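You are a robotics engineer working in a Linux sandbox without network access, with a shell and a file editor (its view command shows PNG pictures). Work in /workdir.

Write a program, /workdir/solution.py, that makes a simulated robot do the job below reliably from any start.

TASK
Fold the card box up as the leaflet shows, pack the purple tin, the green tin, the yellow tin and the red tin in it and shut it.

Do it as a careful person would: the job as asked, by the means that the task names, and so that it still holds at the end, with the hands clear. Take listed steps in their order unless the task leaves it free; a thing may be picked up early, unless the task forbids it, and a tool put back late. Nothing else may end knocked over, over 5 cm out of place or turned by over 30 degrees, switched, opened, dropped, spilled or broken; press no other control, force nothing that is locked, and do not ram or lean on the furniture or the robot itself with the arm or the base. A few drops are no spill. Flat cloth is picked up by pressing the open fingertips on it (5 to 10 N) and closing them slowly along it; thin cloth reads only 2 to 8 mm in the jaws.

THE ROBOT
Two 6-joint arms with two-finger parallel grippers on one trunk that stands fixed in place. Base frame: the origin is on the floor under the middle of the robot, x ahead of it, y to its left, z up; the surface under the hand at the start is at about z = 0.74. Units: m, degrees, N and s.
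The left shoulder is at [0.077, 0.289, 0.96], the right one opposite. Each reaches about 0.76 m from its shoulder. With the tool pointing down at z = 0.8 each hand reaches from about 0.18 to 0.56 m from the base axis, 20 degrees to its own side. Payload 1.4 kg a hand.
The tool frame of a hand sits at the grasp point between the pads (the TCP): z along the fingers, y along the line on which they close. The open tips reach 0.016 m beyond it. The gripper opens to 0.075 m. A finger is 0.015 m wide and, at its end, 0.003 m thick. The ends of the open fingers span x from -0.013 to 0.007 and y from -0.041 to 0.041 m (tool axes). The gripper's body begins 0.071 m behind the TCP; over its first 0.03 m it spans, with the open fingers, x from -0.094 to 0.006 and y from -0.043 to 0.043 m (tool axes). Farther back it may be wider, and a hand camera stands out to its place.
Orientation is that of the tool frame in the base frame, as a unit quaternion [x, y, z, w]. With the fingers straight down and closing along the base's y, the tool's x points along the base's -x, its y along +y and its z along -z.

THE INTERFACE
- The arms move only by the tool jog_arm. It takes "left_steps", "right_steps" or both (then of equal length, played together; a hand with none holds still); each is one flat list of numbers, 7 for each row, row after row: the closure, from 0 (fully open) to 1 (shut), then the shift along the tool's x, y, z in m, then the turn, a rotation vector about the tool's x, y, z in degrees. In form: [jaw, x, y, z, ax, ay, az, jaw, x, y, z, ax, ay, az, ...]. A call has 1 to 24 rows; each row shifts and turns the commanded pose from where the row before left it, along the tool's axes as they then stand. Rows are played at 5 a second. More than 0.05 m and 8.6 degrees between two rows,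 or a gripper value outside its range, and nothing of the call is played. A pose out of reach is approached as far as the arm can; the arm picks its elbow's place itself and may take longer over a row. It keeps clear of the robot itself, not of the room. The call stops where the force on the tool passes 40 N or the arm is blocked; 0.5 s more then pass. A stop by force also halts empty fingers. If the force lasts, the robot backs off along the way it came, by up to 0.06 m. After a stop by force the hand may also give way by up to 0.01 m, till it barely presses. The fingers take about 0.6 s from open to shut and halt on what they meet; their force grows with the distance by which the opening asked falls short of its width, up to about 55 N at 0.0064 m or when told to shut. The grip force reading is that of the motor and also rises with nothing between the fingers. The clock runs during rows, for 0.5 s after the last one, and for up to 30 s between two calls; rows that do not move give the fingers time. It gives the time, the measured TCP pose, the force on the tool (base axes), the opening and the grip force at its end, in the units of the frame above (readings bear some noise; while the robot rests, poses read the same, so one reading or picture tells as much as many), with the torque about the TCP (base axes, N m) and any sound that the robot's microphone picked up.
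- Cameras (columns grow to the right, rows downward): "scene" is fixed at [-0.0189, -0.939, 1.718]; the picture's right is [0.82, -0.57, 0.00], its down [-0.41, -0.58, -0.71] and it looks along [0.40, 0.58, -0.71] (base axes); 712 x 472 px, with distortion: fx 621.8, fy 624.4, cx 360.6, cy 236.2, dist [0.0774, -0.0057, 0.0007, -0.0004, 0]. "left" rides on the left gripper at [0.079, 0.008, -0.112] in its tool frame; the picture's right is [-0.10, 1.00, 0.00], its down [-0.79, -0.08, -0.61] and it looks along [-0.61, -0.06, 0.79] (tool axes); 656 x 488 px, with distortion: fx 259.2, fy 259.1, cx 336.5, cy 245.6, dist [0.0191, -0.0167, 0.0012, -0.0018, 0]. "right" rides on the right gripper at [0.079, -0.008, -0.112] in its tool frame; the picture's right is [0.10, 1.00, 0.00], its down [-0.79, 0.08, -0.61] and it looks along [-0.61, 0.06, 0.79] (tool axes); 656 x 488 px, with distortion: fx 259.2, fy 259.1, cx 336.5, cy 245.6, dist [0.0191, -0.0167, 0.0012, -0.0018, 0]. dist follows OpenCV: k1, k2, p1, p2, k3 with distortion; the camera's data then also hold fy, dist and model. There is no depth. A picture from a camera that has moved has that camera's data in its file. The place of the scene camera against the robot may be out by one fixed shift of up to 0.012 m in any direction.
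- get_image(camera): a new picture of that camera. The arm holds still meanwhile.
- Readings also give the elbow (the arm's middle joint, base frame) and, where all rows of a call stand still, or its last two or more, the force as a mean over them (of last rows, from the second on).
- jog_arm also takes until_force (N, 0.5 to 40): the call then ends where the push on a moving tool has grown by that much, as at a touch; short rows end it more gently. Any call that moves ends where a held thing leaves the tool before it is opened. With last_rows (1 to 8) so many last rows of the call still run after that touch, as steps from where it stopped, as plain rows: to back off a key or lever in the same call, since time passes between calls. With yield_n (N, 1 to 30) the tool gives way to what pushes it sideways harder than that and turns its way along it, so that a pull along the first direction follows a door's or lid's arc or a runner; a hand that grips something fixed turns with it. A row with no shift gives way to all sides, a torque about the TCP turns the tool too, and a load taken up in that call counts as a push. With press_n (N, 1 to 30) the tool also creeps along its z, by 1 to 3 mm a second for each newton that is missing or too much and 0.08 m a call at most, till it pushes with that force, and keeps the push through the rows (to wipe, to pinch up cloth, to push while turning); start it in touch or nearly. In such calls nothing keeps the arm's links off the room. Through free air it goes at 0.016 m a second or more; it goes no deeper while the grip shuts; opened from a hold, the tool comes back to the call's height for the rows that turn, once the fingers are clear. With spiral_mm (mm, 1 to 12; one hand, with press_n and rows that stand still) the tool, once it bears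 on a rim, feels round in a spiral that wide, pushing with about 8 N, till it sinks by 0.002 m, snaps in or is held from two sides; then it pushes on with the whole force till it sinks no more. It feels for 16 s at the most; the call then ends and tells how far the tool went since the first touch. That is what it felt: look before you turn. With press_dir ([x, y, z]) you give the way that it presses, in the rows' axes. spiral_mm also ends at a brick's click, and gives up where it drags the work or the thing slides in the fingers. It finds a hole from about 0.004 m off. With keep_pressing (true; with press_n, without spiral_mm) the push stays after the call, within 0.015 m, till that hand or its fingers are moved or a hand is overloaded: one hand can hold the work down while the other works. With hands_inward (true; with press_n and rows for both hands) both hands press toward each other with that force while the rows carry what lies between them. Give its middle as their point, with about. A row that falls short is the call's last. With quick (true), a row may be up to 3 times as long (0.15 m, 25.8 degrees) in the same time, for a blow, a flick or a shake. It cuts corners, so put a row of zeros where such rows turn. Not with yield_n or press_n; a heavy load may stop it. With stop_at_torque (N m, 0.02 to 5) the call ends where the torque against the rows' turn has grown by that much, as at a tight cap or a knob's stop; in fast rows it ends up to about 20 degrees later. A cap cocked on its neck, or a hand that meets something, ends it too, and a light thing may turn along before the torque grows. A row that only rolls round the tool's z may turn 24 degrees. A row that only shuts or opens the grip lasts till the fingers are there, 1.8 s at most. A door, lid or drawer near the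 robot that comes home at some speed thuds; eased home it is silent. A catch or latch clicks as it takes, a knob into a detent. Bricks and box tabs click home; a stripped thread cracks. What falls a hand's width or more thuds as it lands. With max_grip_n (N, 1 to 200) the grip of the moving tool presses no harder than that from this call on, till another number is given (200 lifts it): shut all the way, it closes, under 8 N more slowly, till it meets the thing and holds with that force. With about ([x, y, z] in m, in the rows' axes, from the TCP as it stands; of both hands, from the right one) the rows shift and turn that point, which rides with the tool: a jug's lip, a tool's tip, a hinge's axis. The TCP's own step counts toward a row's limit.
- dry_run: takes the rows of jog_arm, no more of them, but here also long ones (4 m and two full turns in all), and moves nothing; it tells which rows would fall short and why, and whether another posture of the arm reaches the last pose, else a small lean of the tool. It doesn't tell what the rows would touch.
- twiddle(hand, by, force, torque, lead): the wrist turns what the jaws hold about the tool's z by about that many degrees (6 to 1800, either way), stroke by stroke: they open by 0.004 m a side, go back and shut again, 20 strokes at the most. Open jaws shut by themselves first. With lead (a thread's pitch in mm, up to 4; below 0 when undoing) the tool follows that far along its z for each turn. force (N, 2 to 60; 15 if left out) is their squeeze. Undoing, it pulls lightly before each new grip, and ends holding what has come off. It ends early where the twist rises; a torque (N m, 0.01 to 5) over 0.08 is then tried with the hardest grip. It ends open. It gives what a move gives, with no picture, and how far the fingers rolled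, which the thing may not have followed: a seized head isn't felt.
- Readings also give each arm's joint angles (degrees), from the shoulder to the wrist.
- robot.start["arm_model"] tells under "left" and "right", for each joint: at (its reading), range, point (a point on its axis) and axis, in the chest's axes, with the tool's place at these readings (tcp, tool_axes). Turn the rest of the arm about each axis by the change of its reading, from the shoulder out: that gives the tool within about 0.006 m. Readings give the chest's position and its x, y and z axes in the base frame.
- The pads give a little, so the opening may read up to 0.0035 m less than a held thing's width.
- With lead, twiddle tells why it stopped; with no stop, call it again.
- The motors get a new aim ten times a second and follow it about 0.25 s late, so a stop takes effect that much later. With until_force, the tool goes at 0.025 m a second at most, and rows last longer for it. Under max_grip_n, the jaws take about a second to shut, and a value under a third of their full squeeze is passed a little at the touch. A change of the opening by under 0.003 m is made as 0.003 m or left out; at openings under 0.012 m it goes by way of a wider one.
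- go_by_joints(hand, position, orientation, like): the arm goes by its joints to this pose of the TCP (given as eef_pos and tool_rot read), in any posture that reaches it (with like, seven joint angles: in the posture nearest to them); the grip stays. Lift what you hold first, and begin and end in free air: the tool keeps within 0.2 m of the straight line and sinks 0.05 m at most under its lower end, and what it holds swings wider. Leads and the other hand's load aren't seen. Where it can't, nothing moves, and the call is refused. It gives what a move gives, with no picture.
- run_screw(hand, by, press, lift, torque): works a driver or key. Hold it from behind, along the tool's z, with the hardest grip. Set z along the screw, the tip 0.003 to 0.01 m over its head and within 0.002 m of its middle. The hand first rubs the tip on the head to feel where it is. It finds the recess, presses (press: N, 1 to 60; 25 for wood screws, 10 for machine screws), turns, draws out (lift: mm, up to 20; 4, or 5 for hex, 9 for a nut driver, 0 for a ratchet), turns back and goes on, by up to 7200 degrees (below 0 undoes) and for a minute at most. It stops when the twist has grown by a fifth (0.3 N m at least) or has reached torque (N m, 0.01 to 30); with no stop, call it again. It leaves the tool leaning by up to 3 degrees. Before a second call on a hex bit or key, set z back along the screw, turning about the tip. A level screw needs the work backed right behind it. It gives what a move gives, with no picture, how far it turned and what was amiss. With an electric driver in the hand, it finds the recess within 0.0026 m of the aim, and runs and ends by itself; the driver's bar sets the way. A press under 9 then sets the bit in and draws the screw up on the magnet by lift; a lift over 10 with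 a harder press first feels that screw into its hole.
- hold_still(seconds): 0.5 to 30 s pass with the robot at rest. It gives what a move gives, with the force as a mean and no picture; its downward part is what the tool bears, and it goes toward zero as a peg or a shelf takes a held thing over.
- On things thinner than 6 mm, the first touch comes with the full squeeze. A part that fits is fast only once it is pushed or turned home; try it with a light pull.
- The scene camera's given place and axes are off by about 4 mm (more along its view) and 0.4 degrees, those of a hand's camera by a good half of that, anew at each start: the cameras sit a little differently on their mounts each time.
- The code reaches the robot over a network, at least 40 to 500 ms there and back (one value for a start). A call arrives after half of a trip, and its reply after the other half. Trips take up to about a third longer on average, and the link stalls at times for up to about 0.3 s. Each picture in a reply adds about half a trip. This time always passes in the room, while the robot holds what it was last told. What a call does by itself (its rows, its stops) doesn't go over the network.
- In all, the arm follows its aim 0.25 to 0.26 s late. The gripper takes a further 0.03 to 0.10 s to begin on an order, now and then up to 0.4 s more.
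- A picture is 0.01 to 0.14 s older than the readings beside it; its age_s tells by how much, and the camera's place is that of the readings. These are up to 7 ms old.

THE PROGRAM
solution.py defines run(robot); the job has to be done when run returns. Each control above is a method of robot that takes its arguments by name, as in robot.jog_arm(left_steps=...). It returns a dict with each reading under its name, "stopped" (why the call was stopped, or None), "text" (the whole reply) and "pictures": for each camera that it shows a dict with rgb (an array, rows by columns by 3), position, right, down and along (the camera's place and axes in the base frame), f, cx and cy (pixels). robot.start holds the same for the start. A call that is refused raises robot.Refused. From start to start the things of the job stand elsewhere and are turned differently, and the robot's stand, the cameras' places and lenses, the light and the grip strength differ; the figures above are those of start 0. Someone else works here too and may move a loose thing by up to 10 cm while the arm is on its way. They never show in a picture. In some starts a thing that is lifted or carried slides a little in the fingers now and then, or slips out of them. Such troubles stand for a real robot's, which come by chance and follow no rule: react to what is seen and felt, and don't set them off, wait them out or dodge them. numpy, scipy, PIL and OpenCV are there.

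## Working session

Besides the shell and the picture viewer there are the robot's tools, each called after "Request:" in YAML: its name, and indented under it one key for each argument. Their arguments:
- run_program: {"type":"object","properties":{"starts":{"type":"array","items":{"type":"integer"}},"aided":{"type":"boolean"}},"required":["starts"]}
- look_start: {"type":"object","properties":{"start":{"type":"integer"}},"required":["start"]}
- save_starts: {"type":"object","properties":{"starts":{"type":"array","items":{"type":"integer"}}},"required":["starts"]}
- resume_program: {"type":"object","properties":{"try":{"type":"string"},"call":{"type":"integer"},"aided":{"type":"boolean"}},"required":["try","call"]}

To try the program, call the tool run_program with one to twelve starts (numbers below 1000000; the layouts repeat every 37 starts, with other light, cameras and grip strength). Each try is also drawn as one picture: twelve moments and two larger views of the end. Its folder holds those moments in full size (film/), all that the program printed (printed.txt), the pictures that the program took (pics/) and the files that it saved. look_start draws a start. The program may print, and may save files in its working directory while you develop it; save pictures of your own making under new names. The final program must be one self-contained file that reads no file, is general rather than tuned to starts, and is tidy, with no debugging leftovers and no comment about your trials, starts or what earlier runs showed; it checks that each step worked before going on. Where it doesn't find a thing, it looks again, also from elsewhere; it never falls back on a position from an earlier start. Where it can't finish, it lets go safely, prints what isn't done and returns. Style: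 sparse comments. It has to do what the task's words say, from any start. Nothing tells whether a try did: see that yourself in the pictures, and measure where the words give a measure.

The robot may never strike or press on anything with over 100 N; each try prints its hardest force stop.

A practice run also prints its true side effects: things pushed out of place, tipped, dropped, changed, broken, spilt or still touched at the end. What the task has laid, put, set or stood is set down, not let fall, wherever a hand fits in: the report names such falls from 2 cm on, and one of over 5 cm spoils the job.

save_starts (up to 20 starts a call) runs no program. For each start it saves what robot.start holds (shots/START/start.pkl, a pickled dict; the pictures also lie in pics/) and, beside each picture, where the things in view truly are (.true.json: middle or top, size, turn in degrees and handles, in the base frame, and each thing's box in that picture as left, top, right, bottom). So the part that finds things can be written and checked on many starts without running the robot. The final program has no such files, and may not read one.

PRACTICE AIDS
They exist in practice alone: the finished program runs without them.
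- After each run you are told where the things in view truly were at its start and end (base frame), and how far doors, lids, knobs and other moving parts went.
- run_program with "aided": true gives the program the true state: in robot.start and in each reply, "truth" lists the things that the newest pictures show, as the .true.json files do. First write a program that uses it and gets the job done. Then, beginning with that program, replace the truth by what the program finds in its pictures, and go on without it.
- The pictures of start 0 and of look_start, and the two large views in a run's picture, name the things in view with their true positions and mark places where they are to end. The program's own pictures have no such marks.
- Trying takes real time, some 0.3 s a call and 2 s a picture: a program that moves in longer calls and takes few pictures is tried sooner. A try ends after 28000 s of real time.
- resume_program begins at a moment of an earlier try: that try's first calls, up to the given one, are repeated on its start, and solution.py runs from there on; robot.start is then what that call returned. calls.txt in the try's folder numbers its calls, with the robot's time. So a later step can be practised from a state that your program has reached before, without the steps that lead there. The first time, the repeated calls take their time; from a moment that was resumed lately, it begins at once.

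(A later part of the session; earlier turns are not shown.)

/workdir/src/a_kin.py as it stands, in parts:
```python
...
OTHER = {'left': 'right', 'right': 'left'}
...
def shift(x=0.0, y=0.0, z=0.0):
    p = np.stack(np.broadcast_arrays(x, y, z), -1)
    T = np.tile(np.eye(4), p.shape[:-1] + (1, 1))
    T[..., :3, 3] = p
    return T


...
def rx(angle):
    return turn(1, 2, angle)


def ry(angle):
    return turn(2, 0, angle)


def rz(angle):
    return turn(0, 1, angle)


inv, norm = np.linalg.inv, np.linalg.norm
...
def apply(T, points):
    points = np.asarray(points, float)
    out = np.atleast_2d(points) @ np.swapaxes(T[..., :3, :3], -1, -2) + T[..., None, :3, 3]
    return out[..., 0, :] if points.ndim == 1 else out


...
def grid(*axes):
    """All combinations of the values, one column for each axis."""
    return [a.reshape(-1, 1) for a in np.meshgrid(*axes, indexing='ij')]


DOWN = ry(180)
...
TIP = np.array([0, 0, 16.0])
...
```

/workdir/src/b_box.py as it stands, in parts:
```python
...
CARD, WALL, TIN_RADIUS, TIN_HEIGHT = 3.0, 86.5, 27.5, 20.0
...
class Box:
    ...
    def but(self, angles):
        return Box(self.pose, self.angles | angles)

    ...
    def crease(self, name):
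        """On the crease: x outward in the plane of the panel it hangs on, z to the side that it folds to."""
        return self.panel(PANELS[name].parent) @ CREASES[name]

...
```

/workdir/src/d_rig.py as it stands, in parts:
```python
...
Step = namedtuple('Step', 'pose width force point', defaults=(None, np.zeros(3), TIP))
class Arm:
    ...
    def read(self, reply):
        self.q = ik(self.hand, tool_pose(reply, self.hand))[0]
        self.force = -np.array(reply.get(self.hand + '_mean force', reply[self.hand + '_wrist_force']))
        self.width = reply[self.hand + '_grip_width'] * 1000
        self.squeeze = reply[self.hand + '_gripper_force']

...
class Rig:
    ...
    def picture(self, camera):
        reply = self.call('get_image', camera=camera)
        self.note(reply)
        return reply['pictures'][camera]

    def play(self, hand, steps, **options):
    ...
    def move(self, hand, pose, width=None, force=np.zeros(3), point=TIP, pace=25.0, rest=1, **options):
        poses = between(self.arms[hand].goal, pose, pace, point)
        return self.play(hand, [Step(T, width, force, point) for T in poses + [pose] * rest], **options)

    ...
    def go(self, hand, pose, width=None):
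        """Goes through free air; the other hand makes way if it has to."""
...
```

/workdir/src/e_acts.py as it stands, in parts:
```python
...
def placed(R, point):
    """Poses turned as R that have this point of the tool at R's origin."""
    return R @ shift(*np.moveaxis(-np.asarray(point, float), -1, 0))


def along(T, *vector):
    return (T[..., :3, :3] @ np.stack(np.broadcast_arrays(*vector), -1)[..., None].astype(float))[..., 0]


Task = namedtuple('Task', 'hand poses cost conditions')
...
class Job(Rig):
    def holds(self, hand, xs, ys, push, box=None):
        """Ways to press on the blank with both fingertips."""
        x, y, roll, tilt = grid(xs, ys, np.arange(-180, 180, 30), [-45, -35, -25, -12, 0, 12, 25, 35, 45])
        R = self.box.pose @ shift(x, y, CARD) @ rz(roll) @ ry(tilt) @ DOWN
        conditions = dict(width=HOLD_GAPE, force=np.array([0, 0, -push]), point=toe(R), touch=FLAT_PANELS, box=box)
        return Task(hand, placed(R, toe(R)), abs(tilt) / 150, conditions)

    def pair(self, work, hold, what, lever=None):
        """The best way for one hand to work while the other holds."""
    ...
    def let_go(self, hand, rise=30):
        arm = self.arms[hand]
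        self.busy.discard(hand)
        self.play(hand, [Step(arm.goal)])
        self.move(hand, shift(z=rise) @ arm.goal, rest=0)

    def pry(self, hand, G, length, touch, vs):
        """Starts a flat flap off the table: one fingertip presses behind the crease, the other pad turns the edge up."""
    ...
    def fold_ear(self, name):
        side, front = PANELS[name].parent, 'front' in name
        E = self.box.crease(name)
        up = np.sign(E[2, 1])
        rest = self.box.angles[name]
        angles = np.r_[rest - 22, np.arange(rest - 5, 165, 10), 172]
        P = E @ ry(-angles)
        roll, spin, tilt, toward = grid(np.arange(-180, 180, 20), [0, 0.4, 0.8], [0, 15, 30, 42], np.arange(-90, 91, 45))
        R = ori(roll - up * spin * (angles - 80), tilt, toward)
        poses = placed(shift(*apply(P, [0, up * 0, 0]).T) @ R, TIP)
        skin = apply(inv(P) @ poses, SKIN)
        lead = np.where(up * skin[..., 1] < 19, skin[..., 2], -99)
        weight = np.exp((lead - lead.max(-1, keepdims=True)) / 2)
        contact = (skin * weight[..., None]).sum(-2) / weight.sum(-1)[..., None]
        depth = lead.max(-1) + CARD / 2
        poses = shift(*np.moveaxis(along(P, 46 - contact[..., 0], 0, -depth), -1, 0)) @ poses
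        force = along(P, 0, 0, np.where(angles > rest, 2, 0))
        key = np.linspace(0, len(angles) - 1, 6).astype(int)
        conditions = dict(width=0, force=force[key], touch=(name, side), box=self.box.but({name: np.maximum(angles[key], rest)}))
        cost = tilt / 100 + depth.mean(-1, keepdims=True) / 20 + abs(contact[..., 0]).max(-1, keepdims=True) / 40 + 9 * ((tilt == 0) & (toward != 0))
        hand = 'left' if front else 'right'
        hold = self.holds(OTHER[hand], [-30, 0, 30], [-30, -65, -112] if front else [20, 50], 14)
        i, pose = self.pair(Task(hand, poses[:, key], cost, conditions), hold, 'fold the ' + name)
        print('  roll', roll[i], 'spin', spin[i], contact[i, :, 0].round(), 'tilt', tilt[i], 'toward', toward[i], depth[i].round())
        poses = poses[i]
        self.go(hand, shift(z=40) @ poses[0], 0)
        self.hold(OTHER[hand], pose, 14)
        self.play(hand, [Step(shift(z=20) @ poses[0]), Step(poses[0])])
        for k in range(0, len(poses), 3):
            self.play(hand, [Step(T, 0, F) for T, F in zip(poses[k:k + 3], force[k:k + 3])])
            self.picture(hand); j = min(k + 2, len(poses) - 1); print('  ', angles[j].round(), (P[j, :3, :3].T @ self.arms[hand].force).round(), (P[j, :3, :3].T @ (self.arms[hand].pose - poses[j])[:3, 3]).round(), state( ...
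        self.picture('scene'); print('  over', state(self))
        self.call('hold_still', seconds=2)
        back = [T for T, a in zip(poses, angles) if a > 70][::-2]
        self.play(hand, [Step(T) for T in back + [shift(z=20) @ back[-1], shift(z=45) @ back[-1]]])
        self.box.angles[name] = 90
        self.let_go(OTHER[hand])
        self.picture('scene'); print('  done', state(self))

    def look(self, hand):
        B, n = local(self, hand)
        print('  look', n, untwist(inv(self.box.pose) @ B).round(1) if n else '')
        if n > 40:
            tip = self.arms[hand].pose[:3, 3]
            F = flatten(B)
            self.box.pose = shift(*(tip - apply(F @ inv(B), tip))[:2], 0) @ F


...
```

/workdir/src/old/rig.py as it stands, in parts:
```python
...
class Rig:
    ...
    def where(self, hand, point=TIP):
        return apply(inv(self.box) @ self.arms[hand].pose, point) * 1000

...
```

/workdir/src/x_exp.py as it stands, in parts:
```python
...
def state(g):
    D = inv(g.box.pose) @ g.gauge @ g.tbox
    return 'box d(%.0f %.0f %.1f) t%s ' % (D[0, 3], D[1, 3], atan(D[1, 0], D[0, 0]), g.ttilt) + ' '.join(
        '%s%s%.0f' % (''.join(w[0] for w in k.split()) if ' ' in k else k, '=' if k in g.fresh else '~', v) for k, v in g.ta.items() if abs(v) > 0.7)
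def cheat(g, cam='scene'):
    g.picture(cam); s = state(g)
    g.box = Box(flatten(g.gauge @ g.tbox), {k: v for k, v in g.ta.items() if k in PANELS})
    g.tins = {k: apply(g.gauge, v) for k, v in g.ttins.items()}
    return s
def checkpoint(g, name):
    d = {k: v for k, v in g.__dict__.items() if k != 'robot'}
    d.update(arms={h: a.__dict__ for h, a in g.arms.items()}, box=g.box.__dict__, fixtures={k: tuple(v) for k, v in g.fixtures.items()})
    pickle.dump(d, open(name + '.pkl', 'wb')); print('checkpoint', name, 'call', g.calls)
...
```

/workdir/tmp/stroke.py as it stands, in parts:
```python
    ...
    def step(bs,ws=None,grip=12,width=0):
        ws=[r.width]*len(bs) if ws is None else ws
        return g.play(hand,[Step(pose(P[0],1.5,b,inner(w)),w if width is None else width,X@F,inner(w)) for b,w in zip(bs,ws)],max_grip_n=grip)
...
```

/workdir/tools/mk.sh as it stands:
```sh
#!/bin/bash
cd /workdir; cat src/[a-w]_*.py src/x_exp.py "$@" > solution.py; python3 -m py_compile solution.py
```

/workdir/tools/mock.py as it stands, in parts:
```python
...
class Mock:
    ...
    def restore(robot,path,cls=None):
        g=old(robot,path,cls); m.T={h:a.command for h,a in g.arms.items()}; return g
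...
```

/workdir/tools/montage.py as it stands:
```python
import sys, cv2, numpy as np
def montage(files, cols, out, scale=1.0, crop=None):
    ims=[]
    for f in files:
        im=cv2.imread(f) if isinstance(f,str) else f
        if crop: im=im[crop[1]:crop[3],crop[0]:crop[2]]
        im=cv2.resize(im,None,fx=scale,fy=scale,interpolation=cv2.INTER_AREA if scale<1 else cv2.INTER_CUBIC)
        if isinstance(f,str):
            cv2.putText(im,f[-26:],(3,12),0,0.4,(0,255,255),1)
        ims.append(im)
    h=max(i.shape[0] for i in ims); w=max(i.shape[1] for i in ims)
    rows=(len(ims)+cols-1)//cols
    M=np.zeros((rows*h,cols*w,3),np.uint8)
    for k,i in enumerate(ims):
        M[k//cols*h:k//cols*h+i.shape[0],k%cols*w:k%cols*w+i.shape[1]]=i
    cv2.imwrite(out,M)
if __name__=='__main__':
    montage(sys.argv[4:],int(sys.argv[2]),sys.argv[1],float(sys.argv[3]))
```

Request:
resume_program:
  try: "037_start1"
  call: 107
  aided: true

```text
start 1: the program ran to its end; ended at 272 s after 62 calls; force stops 0; side effects: none; picture: runs/038_start1/film.png
truly, at the start (base frame, m): card box middle [0.372, -0.068, 0.741], turned 170.0 degrees; purple tin middle [0.247, 0.244, 0.75], turned 68.0 degrees; card box inside top [0.372, -0.07, 0.743], turned 170.0 degrees; green tin middle [0.344, 0.269, 0.75], turned -8.0 degrees; yellow tin middle [0.422, 0.243, 0.75], turned -84.0 degrees; red tin middle [0.509, 0.229, 0.75], turned -97.0 degrees; card box right side middle [0.262, -0.049, 0.741], turned to 0.0 degrees (shut 90.0, open 0.0); card box right front ear middle [0.281, 0.061, 0.741], turned to -0.0 degrees (shut 90.0, open 0.0); card box front wall middle [0.392, 0.042, 0.741], turned to -0.0 degrees (shut 90.0, open 0.0); card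 box wall top middle [0.396, 0.071, 0.741], turned to -0.0 degrees (shut 90.0, open 0.0); card box right back ear middle [0.243, -0.16, 0.741], turned to 0.0 degrees (shut 90.0, open 0.0); card box inner wall middle [0.401, 0.099, 0.741], turned to -0.0 degrees (shut 90.0, open 0.0); card box back wall middle [0.353, -0.179, 0.741], turned to -0.0 degrees (shut 90.0, open 0.0); card box left side middle [0.483, -0.087, 0.741], turned to 0.0 degrees (shut 90.0, open 0.0); card box left front ear middle [0.502, 0.023, 0.741], turned to -0.0 degrees (shut 90.0, open 0.0); card box right lid wing middle [0.234, -0.27, 0.741], turned to 0.0 degrees (shut 90.0, open 0.0)
truly, at the end (base frame, m): card box middle [0.363, -0.067, 0.742], turned 166.0 degrees; purple tin middle [0.247, 0.244, 0.75], turned 68.0 degrees; card box inside top [0.362, -0.068, 0.743], turned 166.0 degrees; green tin middle [0.344, 0.269, 0.75], turned -8.0 degrees; card box back wall middle [0.335, -0.175, 0.742], turned to -0.0 degrees (shut 90.0, open 0.0); card box left front ear middle [0.45, -0.007, 0.777], turned to 99.0 degrees (shut 90.0, open 0.0); card box right back ear middle [0.241, -0.151, 0.765], turned to -6.0 degrees (shut 90.0, open 0.0); card box front wall middle [0.39, 0.042, 0.742], turned to 0.0 degrees (shut 90.0, open 0.0); card box wall top middle [0.397, 0.07, 0.742], turned to -0.0 degrees (shut 90.0, open 0.0); card box inner wall middle [0.404, 0.098, 0.742], turned to -0.0 degrees (shut 90.0, open 0.0); card box lid middle [0.309, -0.279, 0.741], turned to 0.0 degrees (shut 90.0, open 0.0); card box left back ear middle [0.43, -0.199, 0.764], turned to -1.2 degrees (shut 90.0, open 0.0); card box right side middle [0.27, -0.043, 0.766], turned to 70.5 degrees (shut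 90.0, open 0.0); card box left side middle [0.457, -0.09, 0.765], turned to 65.4 degrees (shut 90.0, open 0.0); card box right lid wing middle [0.21, -0.258, 0.742], turned to 0.0 degrees (shut 90.0, open 0.0); card box left lid wing middle [0.407, -0.307, 0.742], turned to 0.0 degrees (shut 90.0, open 0.0)
truly, parts that move: card box right side turns from 90 (shut) to 0 (open) degrees: 0 at the start, 0 to 142.6 on the way, 70.5 at the end; card box right front ear turns from 90 (shut) to 0 (open) degrees: -0 at the start, -18.1 to 168.1 on the way, 95.4 at the end; card box front wall turns from 90 (shut) to 0 (open) degrees: -0 at the start, -0 to 0.1 on the way, 0 at the end; card box wall top turns from 90 (shut) to 0 (open) degrees: -0 at the start, -0 to -0 on the way, -0 at the end; card box right back ear turns from 90 (shut) to 0 (open) degrees: 0 at the start, -18 to 0 on the way, -6 at the end; card box inner wall turns from 90 (shut) to 0 (open) degrees: -0 at the start, -0 to -0 on the way, -0 at the end; card box back wall turns from 90 (shut) to 0 (open) degrees: -0 at the start, -0 to 1.9 on the way, -0 at the end; card box left side turns from 90 (shut) to 0 (open) degrees: 0 at the start, 0 to 134.9 on the way, 65.4 at the end
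  pair fold the near front ear left work 1.50 hold 1.50 gap 2.51 cost 1.13
  roll [-100] spin [0.4] [ 3. -2. -1.  1.  2.  1.  1.  1.  1.  1.  0. -1. -1. -2. -2. -2. -3. -2.
 -1.  1.] tilt [42] toward [-90] [17. 17. 16. 16. 15. 12. 11. 10. 10.  9.  8.  8.  9. 10. 11. 11. 14. 15.
 16. 17.]
  land right -2.5 F -1.1 -> -6.3 rise 0.8 [0.3 0.6]
  hold right [-30. -64.   4.] tilt 0 [ -1.   0. -17.]
   -1.0 [-1. -1.  2.] [-1.  1. 10.] box d(0 -0 -0.0) t0 ns=86 nfe=10 nbe=-6 fs=79 ffe~-1 fbe=-1
   29.0 [ 0. -1.  3.] [3. 2. 9.] box d(0 -0 -0.0) t0 ns=90 nfe=34 nbe=-6 fs=79 ffe~-1 fbe=-1
   59.0 [ 1. -1.  2.] [4. 4. 9.] box d(0 -0 -0.0) t0 ns=90 nfe=62 nbe=-6 fs=79 ffe=-1 fbe=-1
   89.0 [ 1. -1.  1.] [-1.  3.  4.] box d(0 -1 -0.0) t0 ns=84 nfe=90 nbe=-6 fs=79 ffe=-1 fbe=-1
   119.0 [-1. -1.  2.] [-3.  1.  6.] box d(0 -1 -0.0) t0 ns=79 nfe=117 nbe=-6 fs=79 ffe=-1 fbe=-1
   149.0 [-1. -0.  2.] [-1. -2.  9.] box d(0 -1 -0.0) t0 ns=77 nfe=147 nbe=-6 fs=79 ffe~-1 fbe=-1
   172.0 [-0.  2.  1.] [ 1. -1. 11.] box d(0 -1 -0.0) t0 ns=70 nfe=167 nbe=-6 fs=79 ffe~-1 fbe=-1
  over box d(0 -1 -0.0) t0 ns=70 nfe=167 nbe=-6 fs=79 ffe~-1 fbe=-1
  done box d(0 -1 -0.0) t0 ns=70 nfe=95 nbe=-6 fs=79 ffe=-1 fbe=-1
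  pair fold the far front ear left work 1.28 hold 1.50 gap 3.01 cost 1.04
  roll [-40] spin [0.4] [ 2.  5.  7.  8.  9. 10.  8.  4. -3. -7. -9. -9. -9. -8. -8. -7. -6. -7.
 -7. -8.] tilt [15] toward [-90] [18. 17. 16. 14. 13. 11. 10.  8.  8.  9. 10. 11. 11. 12. 13. 14. 15. 16.
 16. 17.]
  land right -2.5 F -1.3 -> -12.5 rise 0.8 [-0.5 -0.8]
  hold right [ -31. -113.    4.] tilt 0 [ -2.  -0. -16.]
   4.0 [3. 0. 5.] [2. 5. 6.] box d(0 -0 -0.0) t0 ns=70 nfe~95 nbe=-6 fs=82 ffe=11 fbe=-1
   34.0 [2. 1. 4.] [3. 4. 3.] box d(0 -0 -0.0) t1 ns=70 nfe~95 nbe=-6 fs=86 ffe=29 fbe=-1
   64.0 [ 3. -1.  2.] [-2.  2.  1.] box d(0 -0 0.1) t2 ns~70 nfe=95 nbe=-6 back=2 fs=87 ffe=54 fbe=-1
   94.0 [-1. -1.  2.] [-3.  1.  3.] box d(0 -0 0.1) t2 ns~70 nfe=95 nbe=-6 back=2 fs=85 ffe=91 fbe=-1
   124.0 [-2. -1.  4.] [-7. -4.  7.] box d(0 -0 0.1) t2 ns~70 nfe=95 nbe=-6 back=2 fs=79 ffe=129 fbe=-1
   154.0 [ 0.  1. -1.] [-4. -2. 11.] box d(0 -0 -0.0) t0 ns=70 nfe~95 nbe=-6 fs=73 ffe=160 fbe=-1
   172.0 [ 2. -1.  5.] [-2. -3. 13.] box d(0 -0 -0.0) t0 ns=70 nfe~95 nbe=-6 fs=66 ffe=171 fbe=-1
  over box d(0 -0 -0.0) t0 ns=70 nfe~95 nbe=-6 fs=66 ffe=171 fbe=-1
  done box d(0 -0 -0.0) t0 ns=70 nfe=95 nbe=-6 fs~66 ffe=99 fbe=-1
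checkpoint ears call 169
```

```bash
cd /workdir
python3 - <<'E'
s=open('src/e_acts.py').read()
s=s.replace("np.arange(rest - 5, 165, 10), 172]","np.arange(rest - 5, 155, 10), 160]").replace("np.where(angles > rest, 2, 0)","np.interp(angles, (rest, rest + 10, 120, 160), (0, 0.8, 0.8, 0.5))")
s=s.replace('''        self.play(hand, [Step(shift(z=20) @ poses[0]), Step(poses[0])])
        for k in range(0, len(poses), 3):
            self.play(hand, [Step(T, 0, F) for T, F in zip(poses[k:k + 3], force[k:k + 3])])
            self.picture(hand); j = min(k + 2, len(poses) - 1); print('  ', angles[j].round(), (P[j, :3, :3].T @ self.arms[hand].force).round(), (P[j, :3, :3].T @ (self.arms[hand].pose - poses[j])[:3, 3]).round(), state(self))
''','''        self.play(hand, [Step(shift(z=20) @ poses[0]), Step(poses[0])] + [Step(T, 0, F) for T, F in zip(poses, force)] + [Step(poses[-1], 0, force[-1])] * 3)
''').replace("self.picture('scene'); print('  over', state(self))","self.picture(hand); print('  over', (P[-1, :3, :3].T @ (self.arms[hand].pose - poses[-1])[:3, 3]).round(), state(self))").replace("self.picture('scene'); print('  done', state(self))","self.picture(hand); print('  done', state(self))")
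s=s.replace("contact[i, :, 0].round(), 'tilt', tilt[i], 'toward', toward[i], depth[i].round())","'tilt', tilt[i], 'toward', toward[i])")
s=s.replace("9 * ((tilt == 0) & (toward != 0))","tilt / 100 + 9 * ((tilt == 0) & (toward != 0))")
s=s.replace('''    def look(self, hand):''','''    def fold_front(self):
        hand, arm = 'left', self.arms['left']
        if self.box.angles['top'] + self.box.angles['inner'] < 6:
            self.pry(hand, self.box.crease('top') @ shift(z=-CARD / 2), 57, ('front', 'top', 'inner'), [-15, 0, 15])
            self.box.angles.update(top=6, inner=6)
            cheat(self)
        G = self.box.crease('front') @ shift(z=-CARD / 2)
        # Leading fingertip (out, up), tilt, opening, push, and the wall's three angles there.
        way = np.array([(118, 2, 20, 0, 0, 0, 6, 6), (106, 2, 24, 0, 2, 2, 7, 7), (94, 7, 30, 0, 3, 8, 10, 10), (79, 20, 35, 0, 3, 20, 15, 15),
                        (62, 38, 40, 0, 3, 35, 20, 20), (45, 52, 40, 20, 3, 45, 24, 24), (25, 62, 40, 40, 3, 55, 28, 28), (0, 68, 40, 40, 3, 68, 34, 34),
                        (-28, 68, 40, 40, 5, 88, 38, 38), (-38, 55, 24, 44, 5, 90, 46, 46), (-35, 38, 18, 39, 4, 90, 60, 60),
                        (-26, 26, 10, 29, 3, 90, 74, 74), (-17, 20, 3, 19, 2, 90, 84, 84), (-12, 19, 0, 14, 1, 90, 88, 88)], float)
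        v, facing, cant = grid([-15, 0, 15], [-1, 1], [-35, -25, -12, 0, 12, 25, 35])

        def path(way, v, facing, cant):
            u, z, tilt, gape, push = way.T[:5]
            R = G @ shift(u, v, z) @ ry(tilt) @ rx(cant) @ rz(90 * facing) @ DOWN
            point = (facing * gape / 2)[..., None] * [0, 1, 0] + TIP
            return placed(R, point), gape, along(G, -push, 0, 0), point

        poses, gape, force, point = path(way, v, facing, cant)
        box = self.box.but(dict(zip(('front', 'top', 'inner'), way.T[5:])))
        conditions = dict(width=gape, force=force, point=point, box=box, touch=('front', 'top', 'inner', 'near front ear', 'far front ear'))
        hold = self.holds(OTHER[hand], [-20, 0, 20], [-50, -35], 25)
        i, pose = self.pair(Task(hand, poses, abs(cant) / 60 + abs(v) / 100, conditions), hold, 'fold the front wall')
        print('  v', v[i], 'facing', facing[i], 'cant', cant[i])
        fine = np.array([np.interp(np.arange(0, len(way) - 0.9, 1 / 3), np.arange(len(way)), column) for column in way.T]).T
        steps = [Step(*step) for step in zip(*path(fine, v[i], facing[i], cant[i]))]

        def log(tag, step):
            self.picture('right'); T = inv(G) @ arm.pose
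            print('  ', tag, 'w %.0f f %.0f' % (arm.width, arm.squeeze), apply(T, step.point).round(), (G[:3, :3].T @ arm.force).round(), state(self), [l for l in self.text.split('\\n') if 'sound' in l or 'click' in l])

        self.go(hand, shift(z=25) @ steps[0].pose, 0)
        self.hold(OTHER[hand], pose, 25)
        self.play(hand, [steps[0]._replace(pose=shift(z=10) @ steps[0].pose), steps[0]])
        for k in range(1, len(steps), 3):
            self.play(hand, steps[k:k + 3])
            if k > 4: log(fine[k + 2, :2], steps[k + 2])
        self.play(hand, [steps[-1]._replace(width=0, force=np.zeros(3))] * 4)
        log('pinch', steps[-1])
        self.play(hand, [steps[-1]._replace(width=30, force=np.zeros(3))] * 4)
        log('open', steps[-1])
        self.move(hand, shift(z=60) @ arm.goal)
        self.let_go(OTHER[hand])
        log('done', steps[-1])

    def look(self, hand):''')
open('src/e_acts.py','w').write(s)
E
cat > tmp/r.py <<'E'
def run(robot):
    g=restore(robot,'037_start1/sides.pkl')
    for name in ('near front ear','far front ear'):
        g.fold_ear(name); cheat(g)
    checkpoint(g,'ears')
    g.fold_front(); cheat(g); checkpoint(g,'front')
E
tools/mk.sh tmp/r.py;  time python3 tools/mock.py 1 2>&1 | grep -v '^   ' | tail -30
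```

```text
  pair fold the near front ear left work 1.07 hold 1.50 gap 1.88 cost 1.15
  roll [60] spin [0.] tilt [0] toward [0]
  hold right [ -23. -117.   -7.] tilt 0 [0. 0. 0.]
  over [-0.  1.  1.] box d(9 0 4.3) t0 fbe~-1
  done box d(9 0 4.3) t0 fbe~-1
  pair fold the far front ear left work 1.21 hold 1.50 gap 2.22 cost 0.98
  roll [0] spin [0.8] tilt [15] toward [-90]
  hold right [ -38. -132.   -8.] tilt 0 [0. 0. 0.]
  over [-1. -1.  4.] box d(9 0 4.3) t0 fbe~-1
  done box d(9 0 4.3) t0 fbe~-1
checkpoint ears call 133
  plan start a fold left score 0.33 of 0.46
  v 15 facing -1 cant -12 most 17
  look 0 
  pair fold the front wall left work 1.20 hold 1.32 gap 1.53 cost 0.08
  v [0] facing [-1] cant [0]
  hold right [-30. -91. -20.] tilt 12 [0. 0. 0.]
checkpoint front call 185
rows 280
real	0m6.498s
user	0m6.322s
sys	0m0.209s
```

```bash
cd /workdir; python3 - <<'E'
s=open('src/e_acts.py').read()
a=s.index("        if self.box.angles['top'] + self.box.angles['inner'] < 6:"); b=s.index("        G = self.box.crease('front') @ shift(z=-CARD / 2)")
s=s[:a]+s[b:]
s=s.replace('''    def fold_front(self):''','''    def start_front(self, hand='left'):
        self.pry(hand, self.box.crease('top') @ shift(z=-CARD / 2), 60, ('front', 'top', 'inner'), [-47, -15, 0, 15, 47])
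        self.box.angles.update(top=6, inner=6)

    def fold_front(self):''')
open('src/e_acts.py','w').write(s)
E
cat > tmp/r.py <<'E'
def run(robot):
    g=restore(robot,'037_start1/sides.pkl')
    g.start_front(); cheat(g)
    for name in ('near front ear','far front ear'):
        g.fold_ear(name); cheat(g)
    checkpoint(g,'ears')
    g.fold_front(); cheat(g); checkpoint(g,'front')
E
tools/mk.sh tmp/r.py;  time python3 tools/mock.py 1 2>&1 | grep -v '^   ' | head -8
```

```text
  plan start a fold left score 1.00 of 1.50
  v 15 facing -1 cant 0 most 32
  look 0 
  pair fold the near front ear left work 1.06 hold 1.50 gap 1.91 cost 1.15
  roll [60] spin [0.] tilt [0] toward [0]
  hold right [ -24. -116.   -7.] tilt 0 [0. 0. 0.]
  over [-0. -0.  2.] box d(9 0 4.3) t0 fbe~-1
  done box d(9 0 4.3) t0 fbe~-1
real	0m6.684s
user	0m6.638s
sys	0m0.241s
```

Request:
resume_program:
  try: "037_start1"
  call: 107
  aided: true

```text
start 1: the program ran to its end; ended at 340 s after 102 calls; force stops 0; side effects: none; picture: runs/039_start1/film.png
truly, at the start (base frame, m): card box middle [0.372, -0.068, 0.741], turned 170.0 degrees; purple tin middle [0.247, 0.244, 0.75], turned 68.0 degrees; card box inside top [0.372, -0.07, 0.743], turned 170.0 degrees; green tin middle [0.344, 0.269, 0.75], turned -8.0 degrees; yellow tin middle [0.422, 0.243, 0.75], turned -84.0 degrees; red tin middle [0.509, 0.229, 0.75], turned -97.0 degrees; card box right side middle [0.262, -0.049, 0.741], turned to 0.0 degrees (shut 90.0, open 0.0); card box right front ear middle [0.281, 0.061, 0.741], turned to -0.0 degrees (shut 90.0, open 0.0); card box front wall middle [0.392, 0.042, 0.741], turned to -0.0 degrees (shut 90.0, open 0.0); card box wall top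 middle [0.396, 0.071, 0.741], turned to -0.0 degrees (shut 90.0, open 0.0); card box right back ear middle [0.243, -0.16, 0.741], turned to 0.0 degrees (shut 90.0, open 0.0); card box inner wall middle [0.401, 0.099, 0.741], turned to -0.0 degrees (shut 90.0, open 0.0); card box back wall middle [0.353, -0.179, 0.741], turned to -0.0 degrees (shut 90.0, open 0.0); card box left side middle [0.483, -0.087, 0.741], turned to 0.0 degrees (shut 90.0, open 0.0); card box left front ear middle [0.502, 0.023, 0.741], turned to -0.0 degrees (shut 90.0, open 0.0); card box right lid wing middle [0.234, -0.27, 0.741], turned to 0.0 degrees (shut 90.0, open 0.0)
truly, at the end (base frame, m): card box middle [0.373, -0.08, 0.742], turned 156.0 degrees; purple tin middle [0.247, 0.244, 0.75], turned 68.0 degrees; card box inside top [0.372, -0.082, 0.743], turned 156.0 degrees; green tin middle [0.344, 0.269, 0.75], turned -8.0 degrees; yellow tin middle [0.422, 0.243, 0.75], turned -84.0 degrees; red tin middle [0.509, 0.229, 0.75], turned -97.0 degrees; card box wall top middle [0.411, 0.007, 0.795], turned to 7.4 degrees (shut 90.0, open 0.0); card box inner wall middle [0.401, -0.016, 0.793], turned to 104.7 degrees (shut 90.0, open 0.0); card box front wall middle [0.409, 0.003, 0.767], turned to 80.9 degrees (shut 90.0, open 0.0); card box back wall middle [0.327, -0.183, 0.742], turned to -0.0 degrees (shut 90.0, open 0.0); card box right side middle [0.27, -0.035, 0.746], turned to 9.6 degrees (shut 90.0, open 0.0); card box right back ear middle [0.225, -0.138, 0.745], turned to -0.6 degrees (shut 90.0, open 0.0); card box left front ear middle [0.499, -0.059, 0.772], turned to 116.0 degrees (shut 90.0, open 0.0); card box left side middle [0.475, -0.125, 0.746], turned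 to 9.7 degrees (shut 90.0, open 0.0); card box left back ear middle [0.43, -0.227, 0.745], turned to -0.6 degrees (shut 90.0, open 0.0); card box lid middle [0.285, -0.281, 0.742], turned to 0.0 degrees (shut 90.0, open 0.0)
truly, parts that move: card box right side turns from 90 (shut) to 0 (open) degrees: 0 at the start, 0 to 104.5 on the way, 9.6 at the end; card box right front ear turns from 90 (shut) to 0 (open) degrees: -0 at the start, -6 to 165.8 on the way, 115.3 at the end; card box front wall turns from 90 (shut) to 0 (open) degrees: -0 at the start, -0.4 to 130.7 on the way, 80.9 at the end; card box wall top turns from 90 (shut) to 0 (open) degrees: -0 at the start, -13.5 to 19.7 on the way, 7.4 at the end; card box right back ear turns from 90 (shut) to 0 (open) degrees: 0 at the start, -6 to 0 on the way, -0.6 at the end; card box inner wall turns from 90 (shut) to 0 (open) degrees: -0 at the start, -0 to 117.3 on the way, 104.7 at the end; card box back wall turns from 90 (shut) to 0 (open) degrees: -0 at the start, -0 to 0.1 on the way, -0 at the end; card box left side turns from 90 (shut) to 0 (open) degrees: 0 at the start, 0 to 78.9 on the way, 9.7 at the end
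 -1.3 -> -8.5 rise 0.1 [-0.4  1.2]
  hold right [ -32. -111.    4.] tilt 12 [ -3.   1. -12.]
  over [ 0. -2. -0.] box d(-0 -0 0.0) t0 ns=84 nfe~7 top=2 nbe=-6 inner~8 fs=71 ffe=155 fbe=-1
  done box d(-0 -0 0.0) t0 ns=84 nfe~7 top=2 nbe=-6 inner=8 fs=71 ffe=90 fbe=-1
checkpoint ears call 166
  pair fold the front wall left work 1.50 hold 1.50 gap 1.71 cost 0.28
  v [0] facing [-1] cant [-12]
  land right -2.5 F -1.2 -> -6.5 rise 0.2 [-0.5  0.8]
  hold right [-26. -47.   4.] tilt 12 [ -4.  -0. -24.]
   [79. 20.] w 0 f 46 [103.  -2.   9.] [-11.   2.  -0.] box d(0 -1 -0.2) t0 ns=84 nfe~7 top=4 nbe=-6 inner=12 fs=71 ffe=90 fbe=-1 []
   [62. 38.] w 0 f 46 [83. -4. 28.] [-8. -0. -2.] box d(0 -5 -0.9) t0 ns=81 nfe~7 front=1 top=18 nbe=-6 inner=41 fs=71 ffe=90 fbe=-1 []
   [45. 52.] w 20 f 0 [51. -3. 47.] [-4.  5.  3.] box d(0 -5 -0.9) t0 ns=58 nfe~7 front=9 top=19 nbe=-6 inner=64 fs=71 ffe=90 fbe=-1 []
   [25. 62.] w 40 f 0 [35. -3. 60.] [-10.  -0.  -4.] box d(0 -5 -0.9) t0 ns=34 nfe~7 front=27 top=17 nbe=-3 inner=65 fs=71 ffe=90 fbe=-1 []
   [ 0. 68.] w 40 f 0 [-3. -2. 76.] [-5.  3. -4.] box d(0 -5 -0.9) t0 ns=23 nfe~7 front=60 top=16 nbe=-2 inner=61 fs=71 ffe=90 fbe=-1 []
   [-28.  68.] w 40 f 2 [-36.  -1.  78.] [-3.  2. -1.] box d(0 -5 -0.9) t0 ns=24 nfe~7 front=90 top=12 nbe=-2 inner=49 fs=71 ffe=97 fbe=-1 []
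   [-38.  55.] w 44 f 1 [-56.  -1.  69.] [-1. -0. -2.] box d(0 -5 -0.9) t0 ns=27 nfe~7 front=104 top=12 nbe=-2 inner=50 fs=68 ffe=146 fbe=-1 []
   [-35.  38.] w 39 f 3 [-55.  -3.  57.] [-1. -1. -9.] box d(0 -5 -0.9) t0 ns=28 nfe~7 front=109 top=15 nbe=-2 inner=60 fs=62 ffe=151 fbe=-1 []
   [-26.  26.] w 28 f 5 [-53.  -3.  49.] [ -1.  -4. -15.] box d(0 -5 -0.9) t0 ns=34 nfe~7 front=121 top=16 nbe=-3 inner=66 fs=48 ffe=159 fbe=-1 []
   [-17.  20.] w 21 f 16 [-50.  -4.  43.] [  0.  -4. -19.] box d(0 -5 -0.9) t0 ns=34 nfe=163 front=128 top=20 nbe=-3 inner=76 fs=35 ffe=163 fbe=-1 []
   [-12.  19.] w 17 f 26 [-49.  -4.  42.] [  1.  -4. -28.] box d(0 -5 -0.9) t0 ns=29 nfe=165 front=129 top=16 nbe=-2 inner=87 fs=30 ffe=166 fbe=-1 []
   pinch w 8 f 45 [-50.  -3.  44.] [  4.  -3. -26.] box d(0 -5 -0.9) t0 ns=27 nfe=163 front=131 top=-14 nbe=-2 inner=117 fs=27 ffe=164 fbe=-1 []
   open w 31 f 4 [-46.  -6.  33.] [  5.  -1. -14.] box d(0 -5 -0.9) t0 ns=26 nfe=163 front=128 top=6 nbe=-2 inner=100 fs=27 ffe=163 fbe=-1 []
   done w 30 f 0 [-13.  -1.  77.] [ 0. -1.  2.] box d(0 -5 -0.8) t0 ns=10 nfe~163 front=81 top=7 inner=105 fs=10 ffe=116 []
checkpoint front call 209
```

```bash
cd /workdir; head -16 runs/039_start1/printed.txt | cut -c1-220; python3 - <<'E'
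import sys,glob; sys.path.insert(0,'tools')
from montage import montage
f=sorted(glob.glob('runs/039_start1/pics/*right.png')); print(len(f))
montage(f[-14:-2:2],3,'tmp/m.png',0.7)
E
```

```text
  plan start a fold left score 1.00 of 1.50
  v 15 facing -1 cant 0 most 32
  look 65 [-4.2 -1.4  1.2  0.3 -0.2  0.1]
  land left -2.5 F -0.8 -> -6.8 rise 1.4 [ 0.6 -0.4]
   squeeze w 61.1 f 8 [-6.6 17.5 -0.2] [  2.   3. -31.] b -2.7 box d(4 3 -0.0) t0 ns=83 nfe=-6 nbe~-6 fs=79 ffe=-1 fbe~-1
   32 w 57.3 f 9 [-0.5 18.1  7.3] [ -5.   3. -32.] b 34.0 box d(4 3 -0.1) t0 ns=83 nfe=-6 top=15 nbe~-6 inner=27 fs=79 ffe=-1 fbe~-1
   back w 74.4 f 0 [ 0.7 16.2 27.7] [ 1. -1.  2.] b 8.1 box d(4 3 -0.0) t0 ns=83 nfe=-6 top=2 nbe~-6 inner=8 fs=79 ffe=-1 fbe~-1
  pair fold the near front ear left work 1.10 hold 1.50 gap 1.95 cost 1.15
  roll [60] spin [0.] tilt [0] toward [0]
  land right -2.5 F -1.1 -> -10.3 rise 0.5 [-1.   0.3]
  hold right [ -31. -112.    4.] tilt 0 [ -3.  -1. -13.]
  over [-6. -2.  5.] box d(10 -10 -6.7) t0 ns=104 nfe=7 top=2 nbe=-6 inner=8 fs~79 ffe~-1 fbe=-1
  done box d(14 -8 -9.0) t0 ns=84 nfe=7 top=2 nbe=-6 inner=8 fs~79 ffe~-1 fbe=-1
  pair fold the far front ear left work 1.50 hold 1.50 gap 1.34 cost 1.29
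  roll [-20] spin [0.8] tilt [15] toward [-45]
  land right -2.5 F -1.3 -> -8.5 rise 0.1 [-0.4  1.2]
14
```

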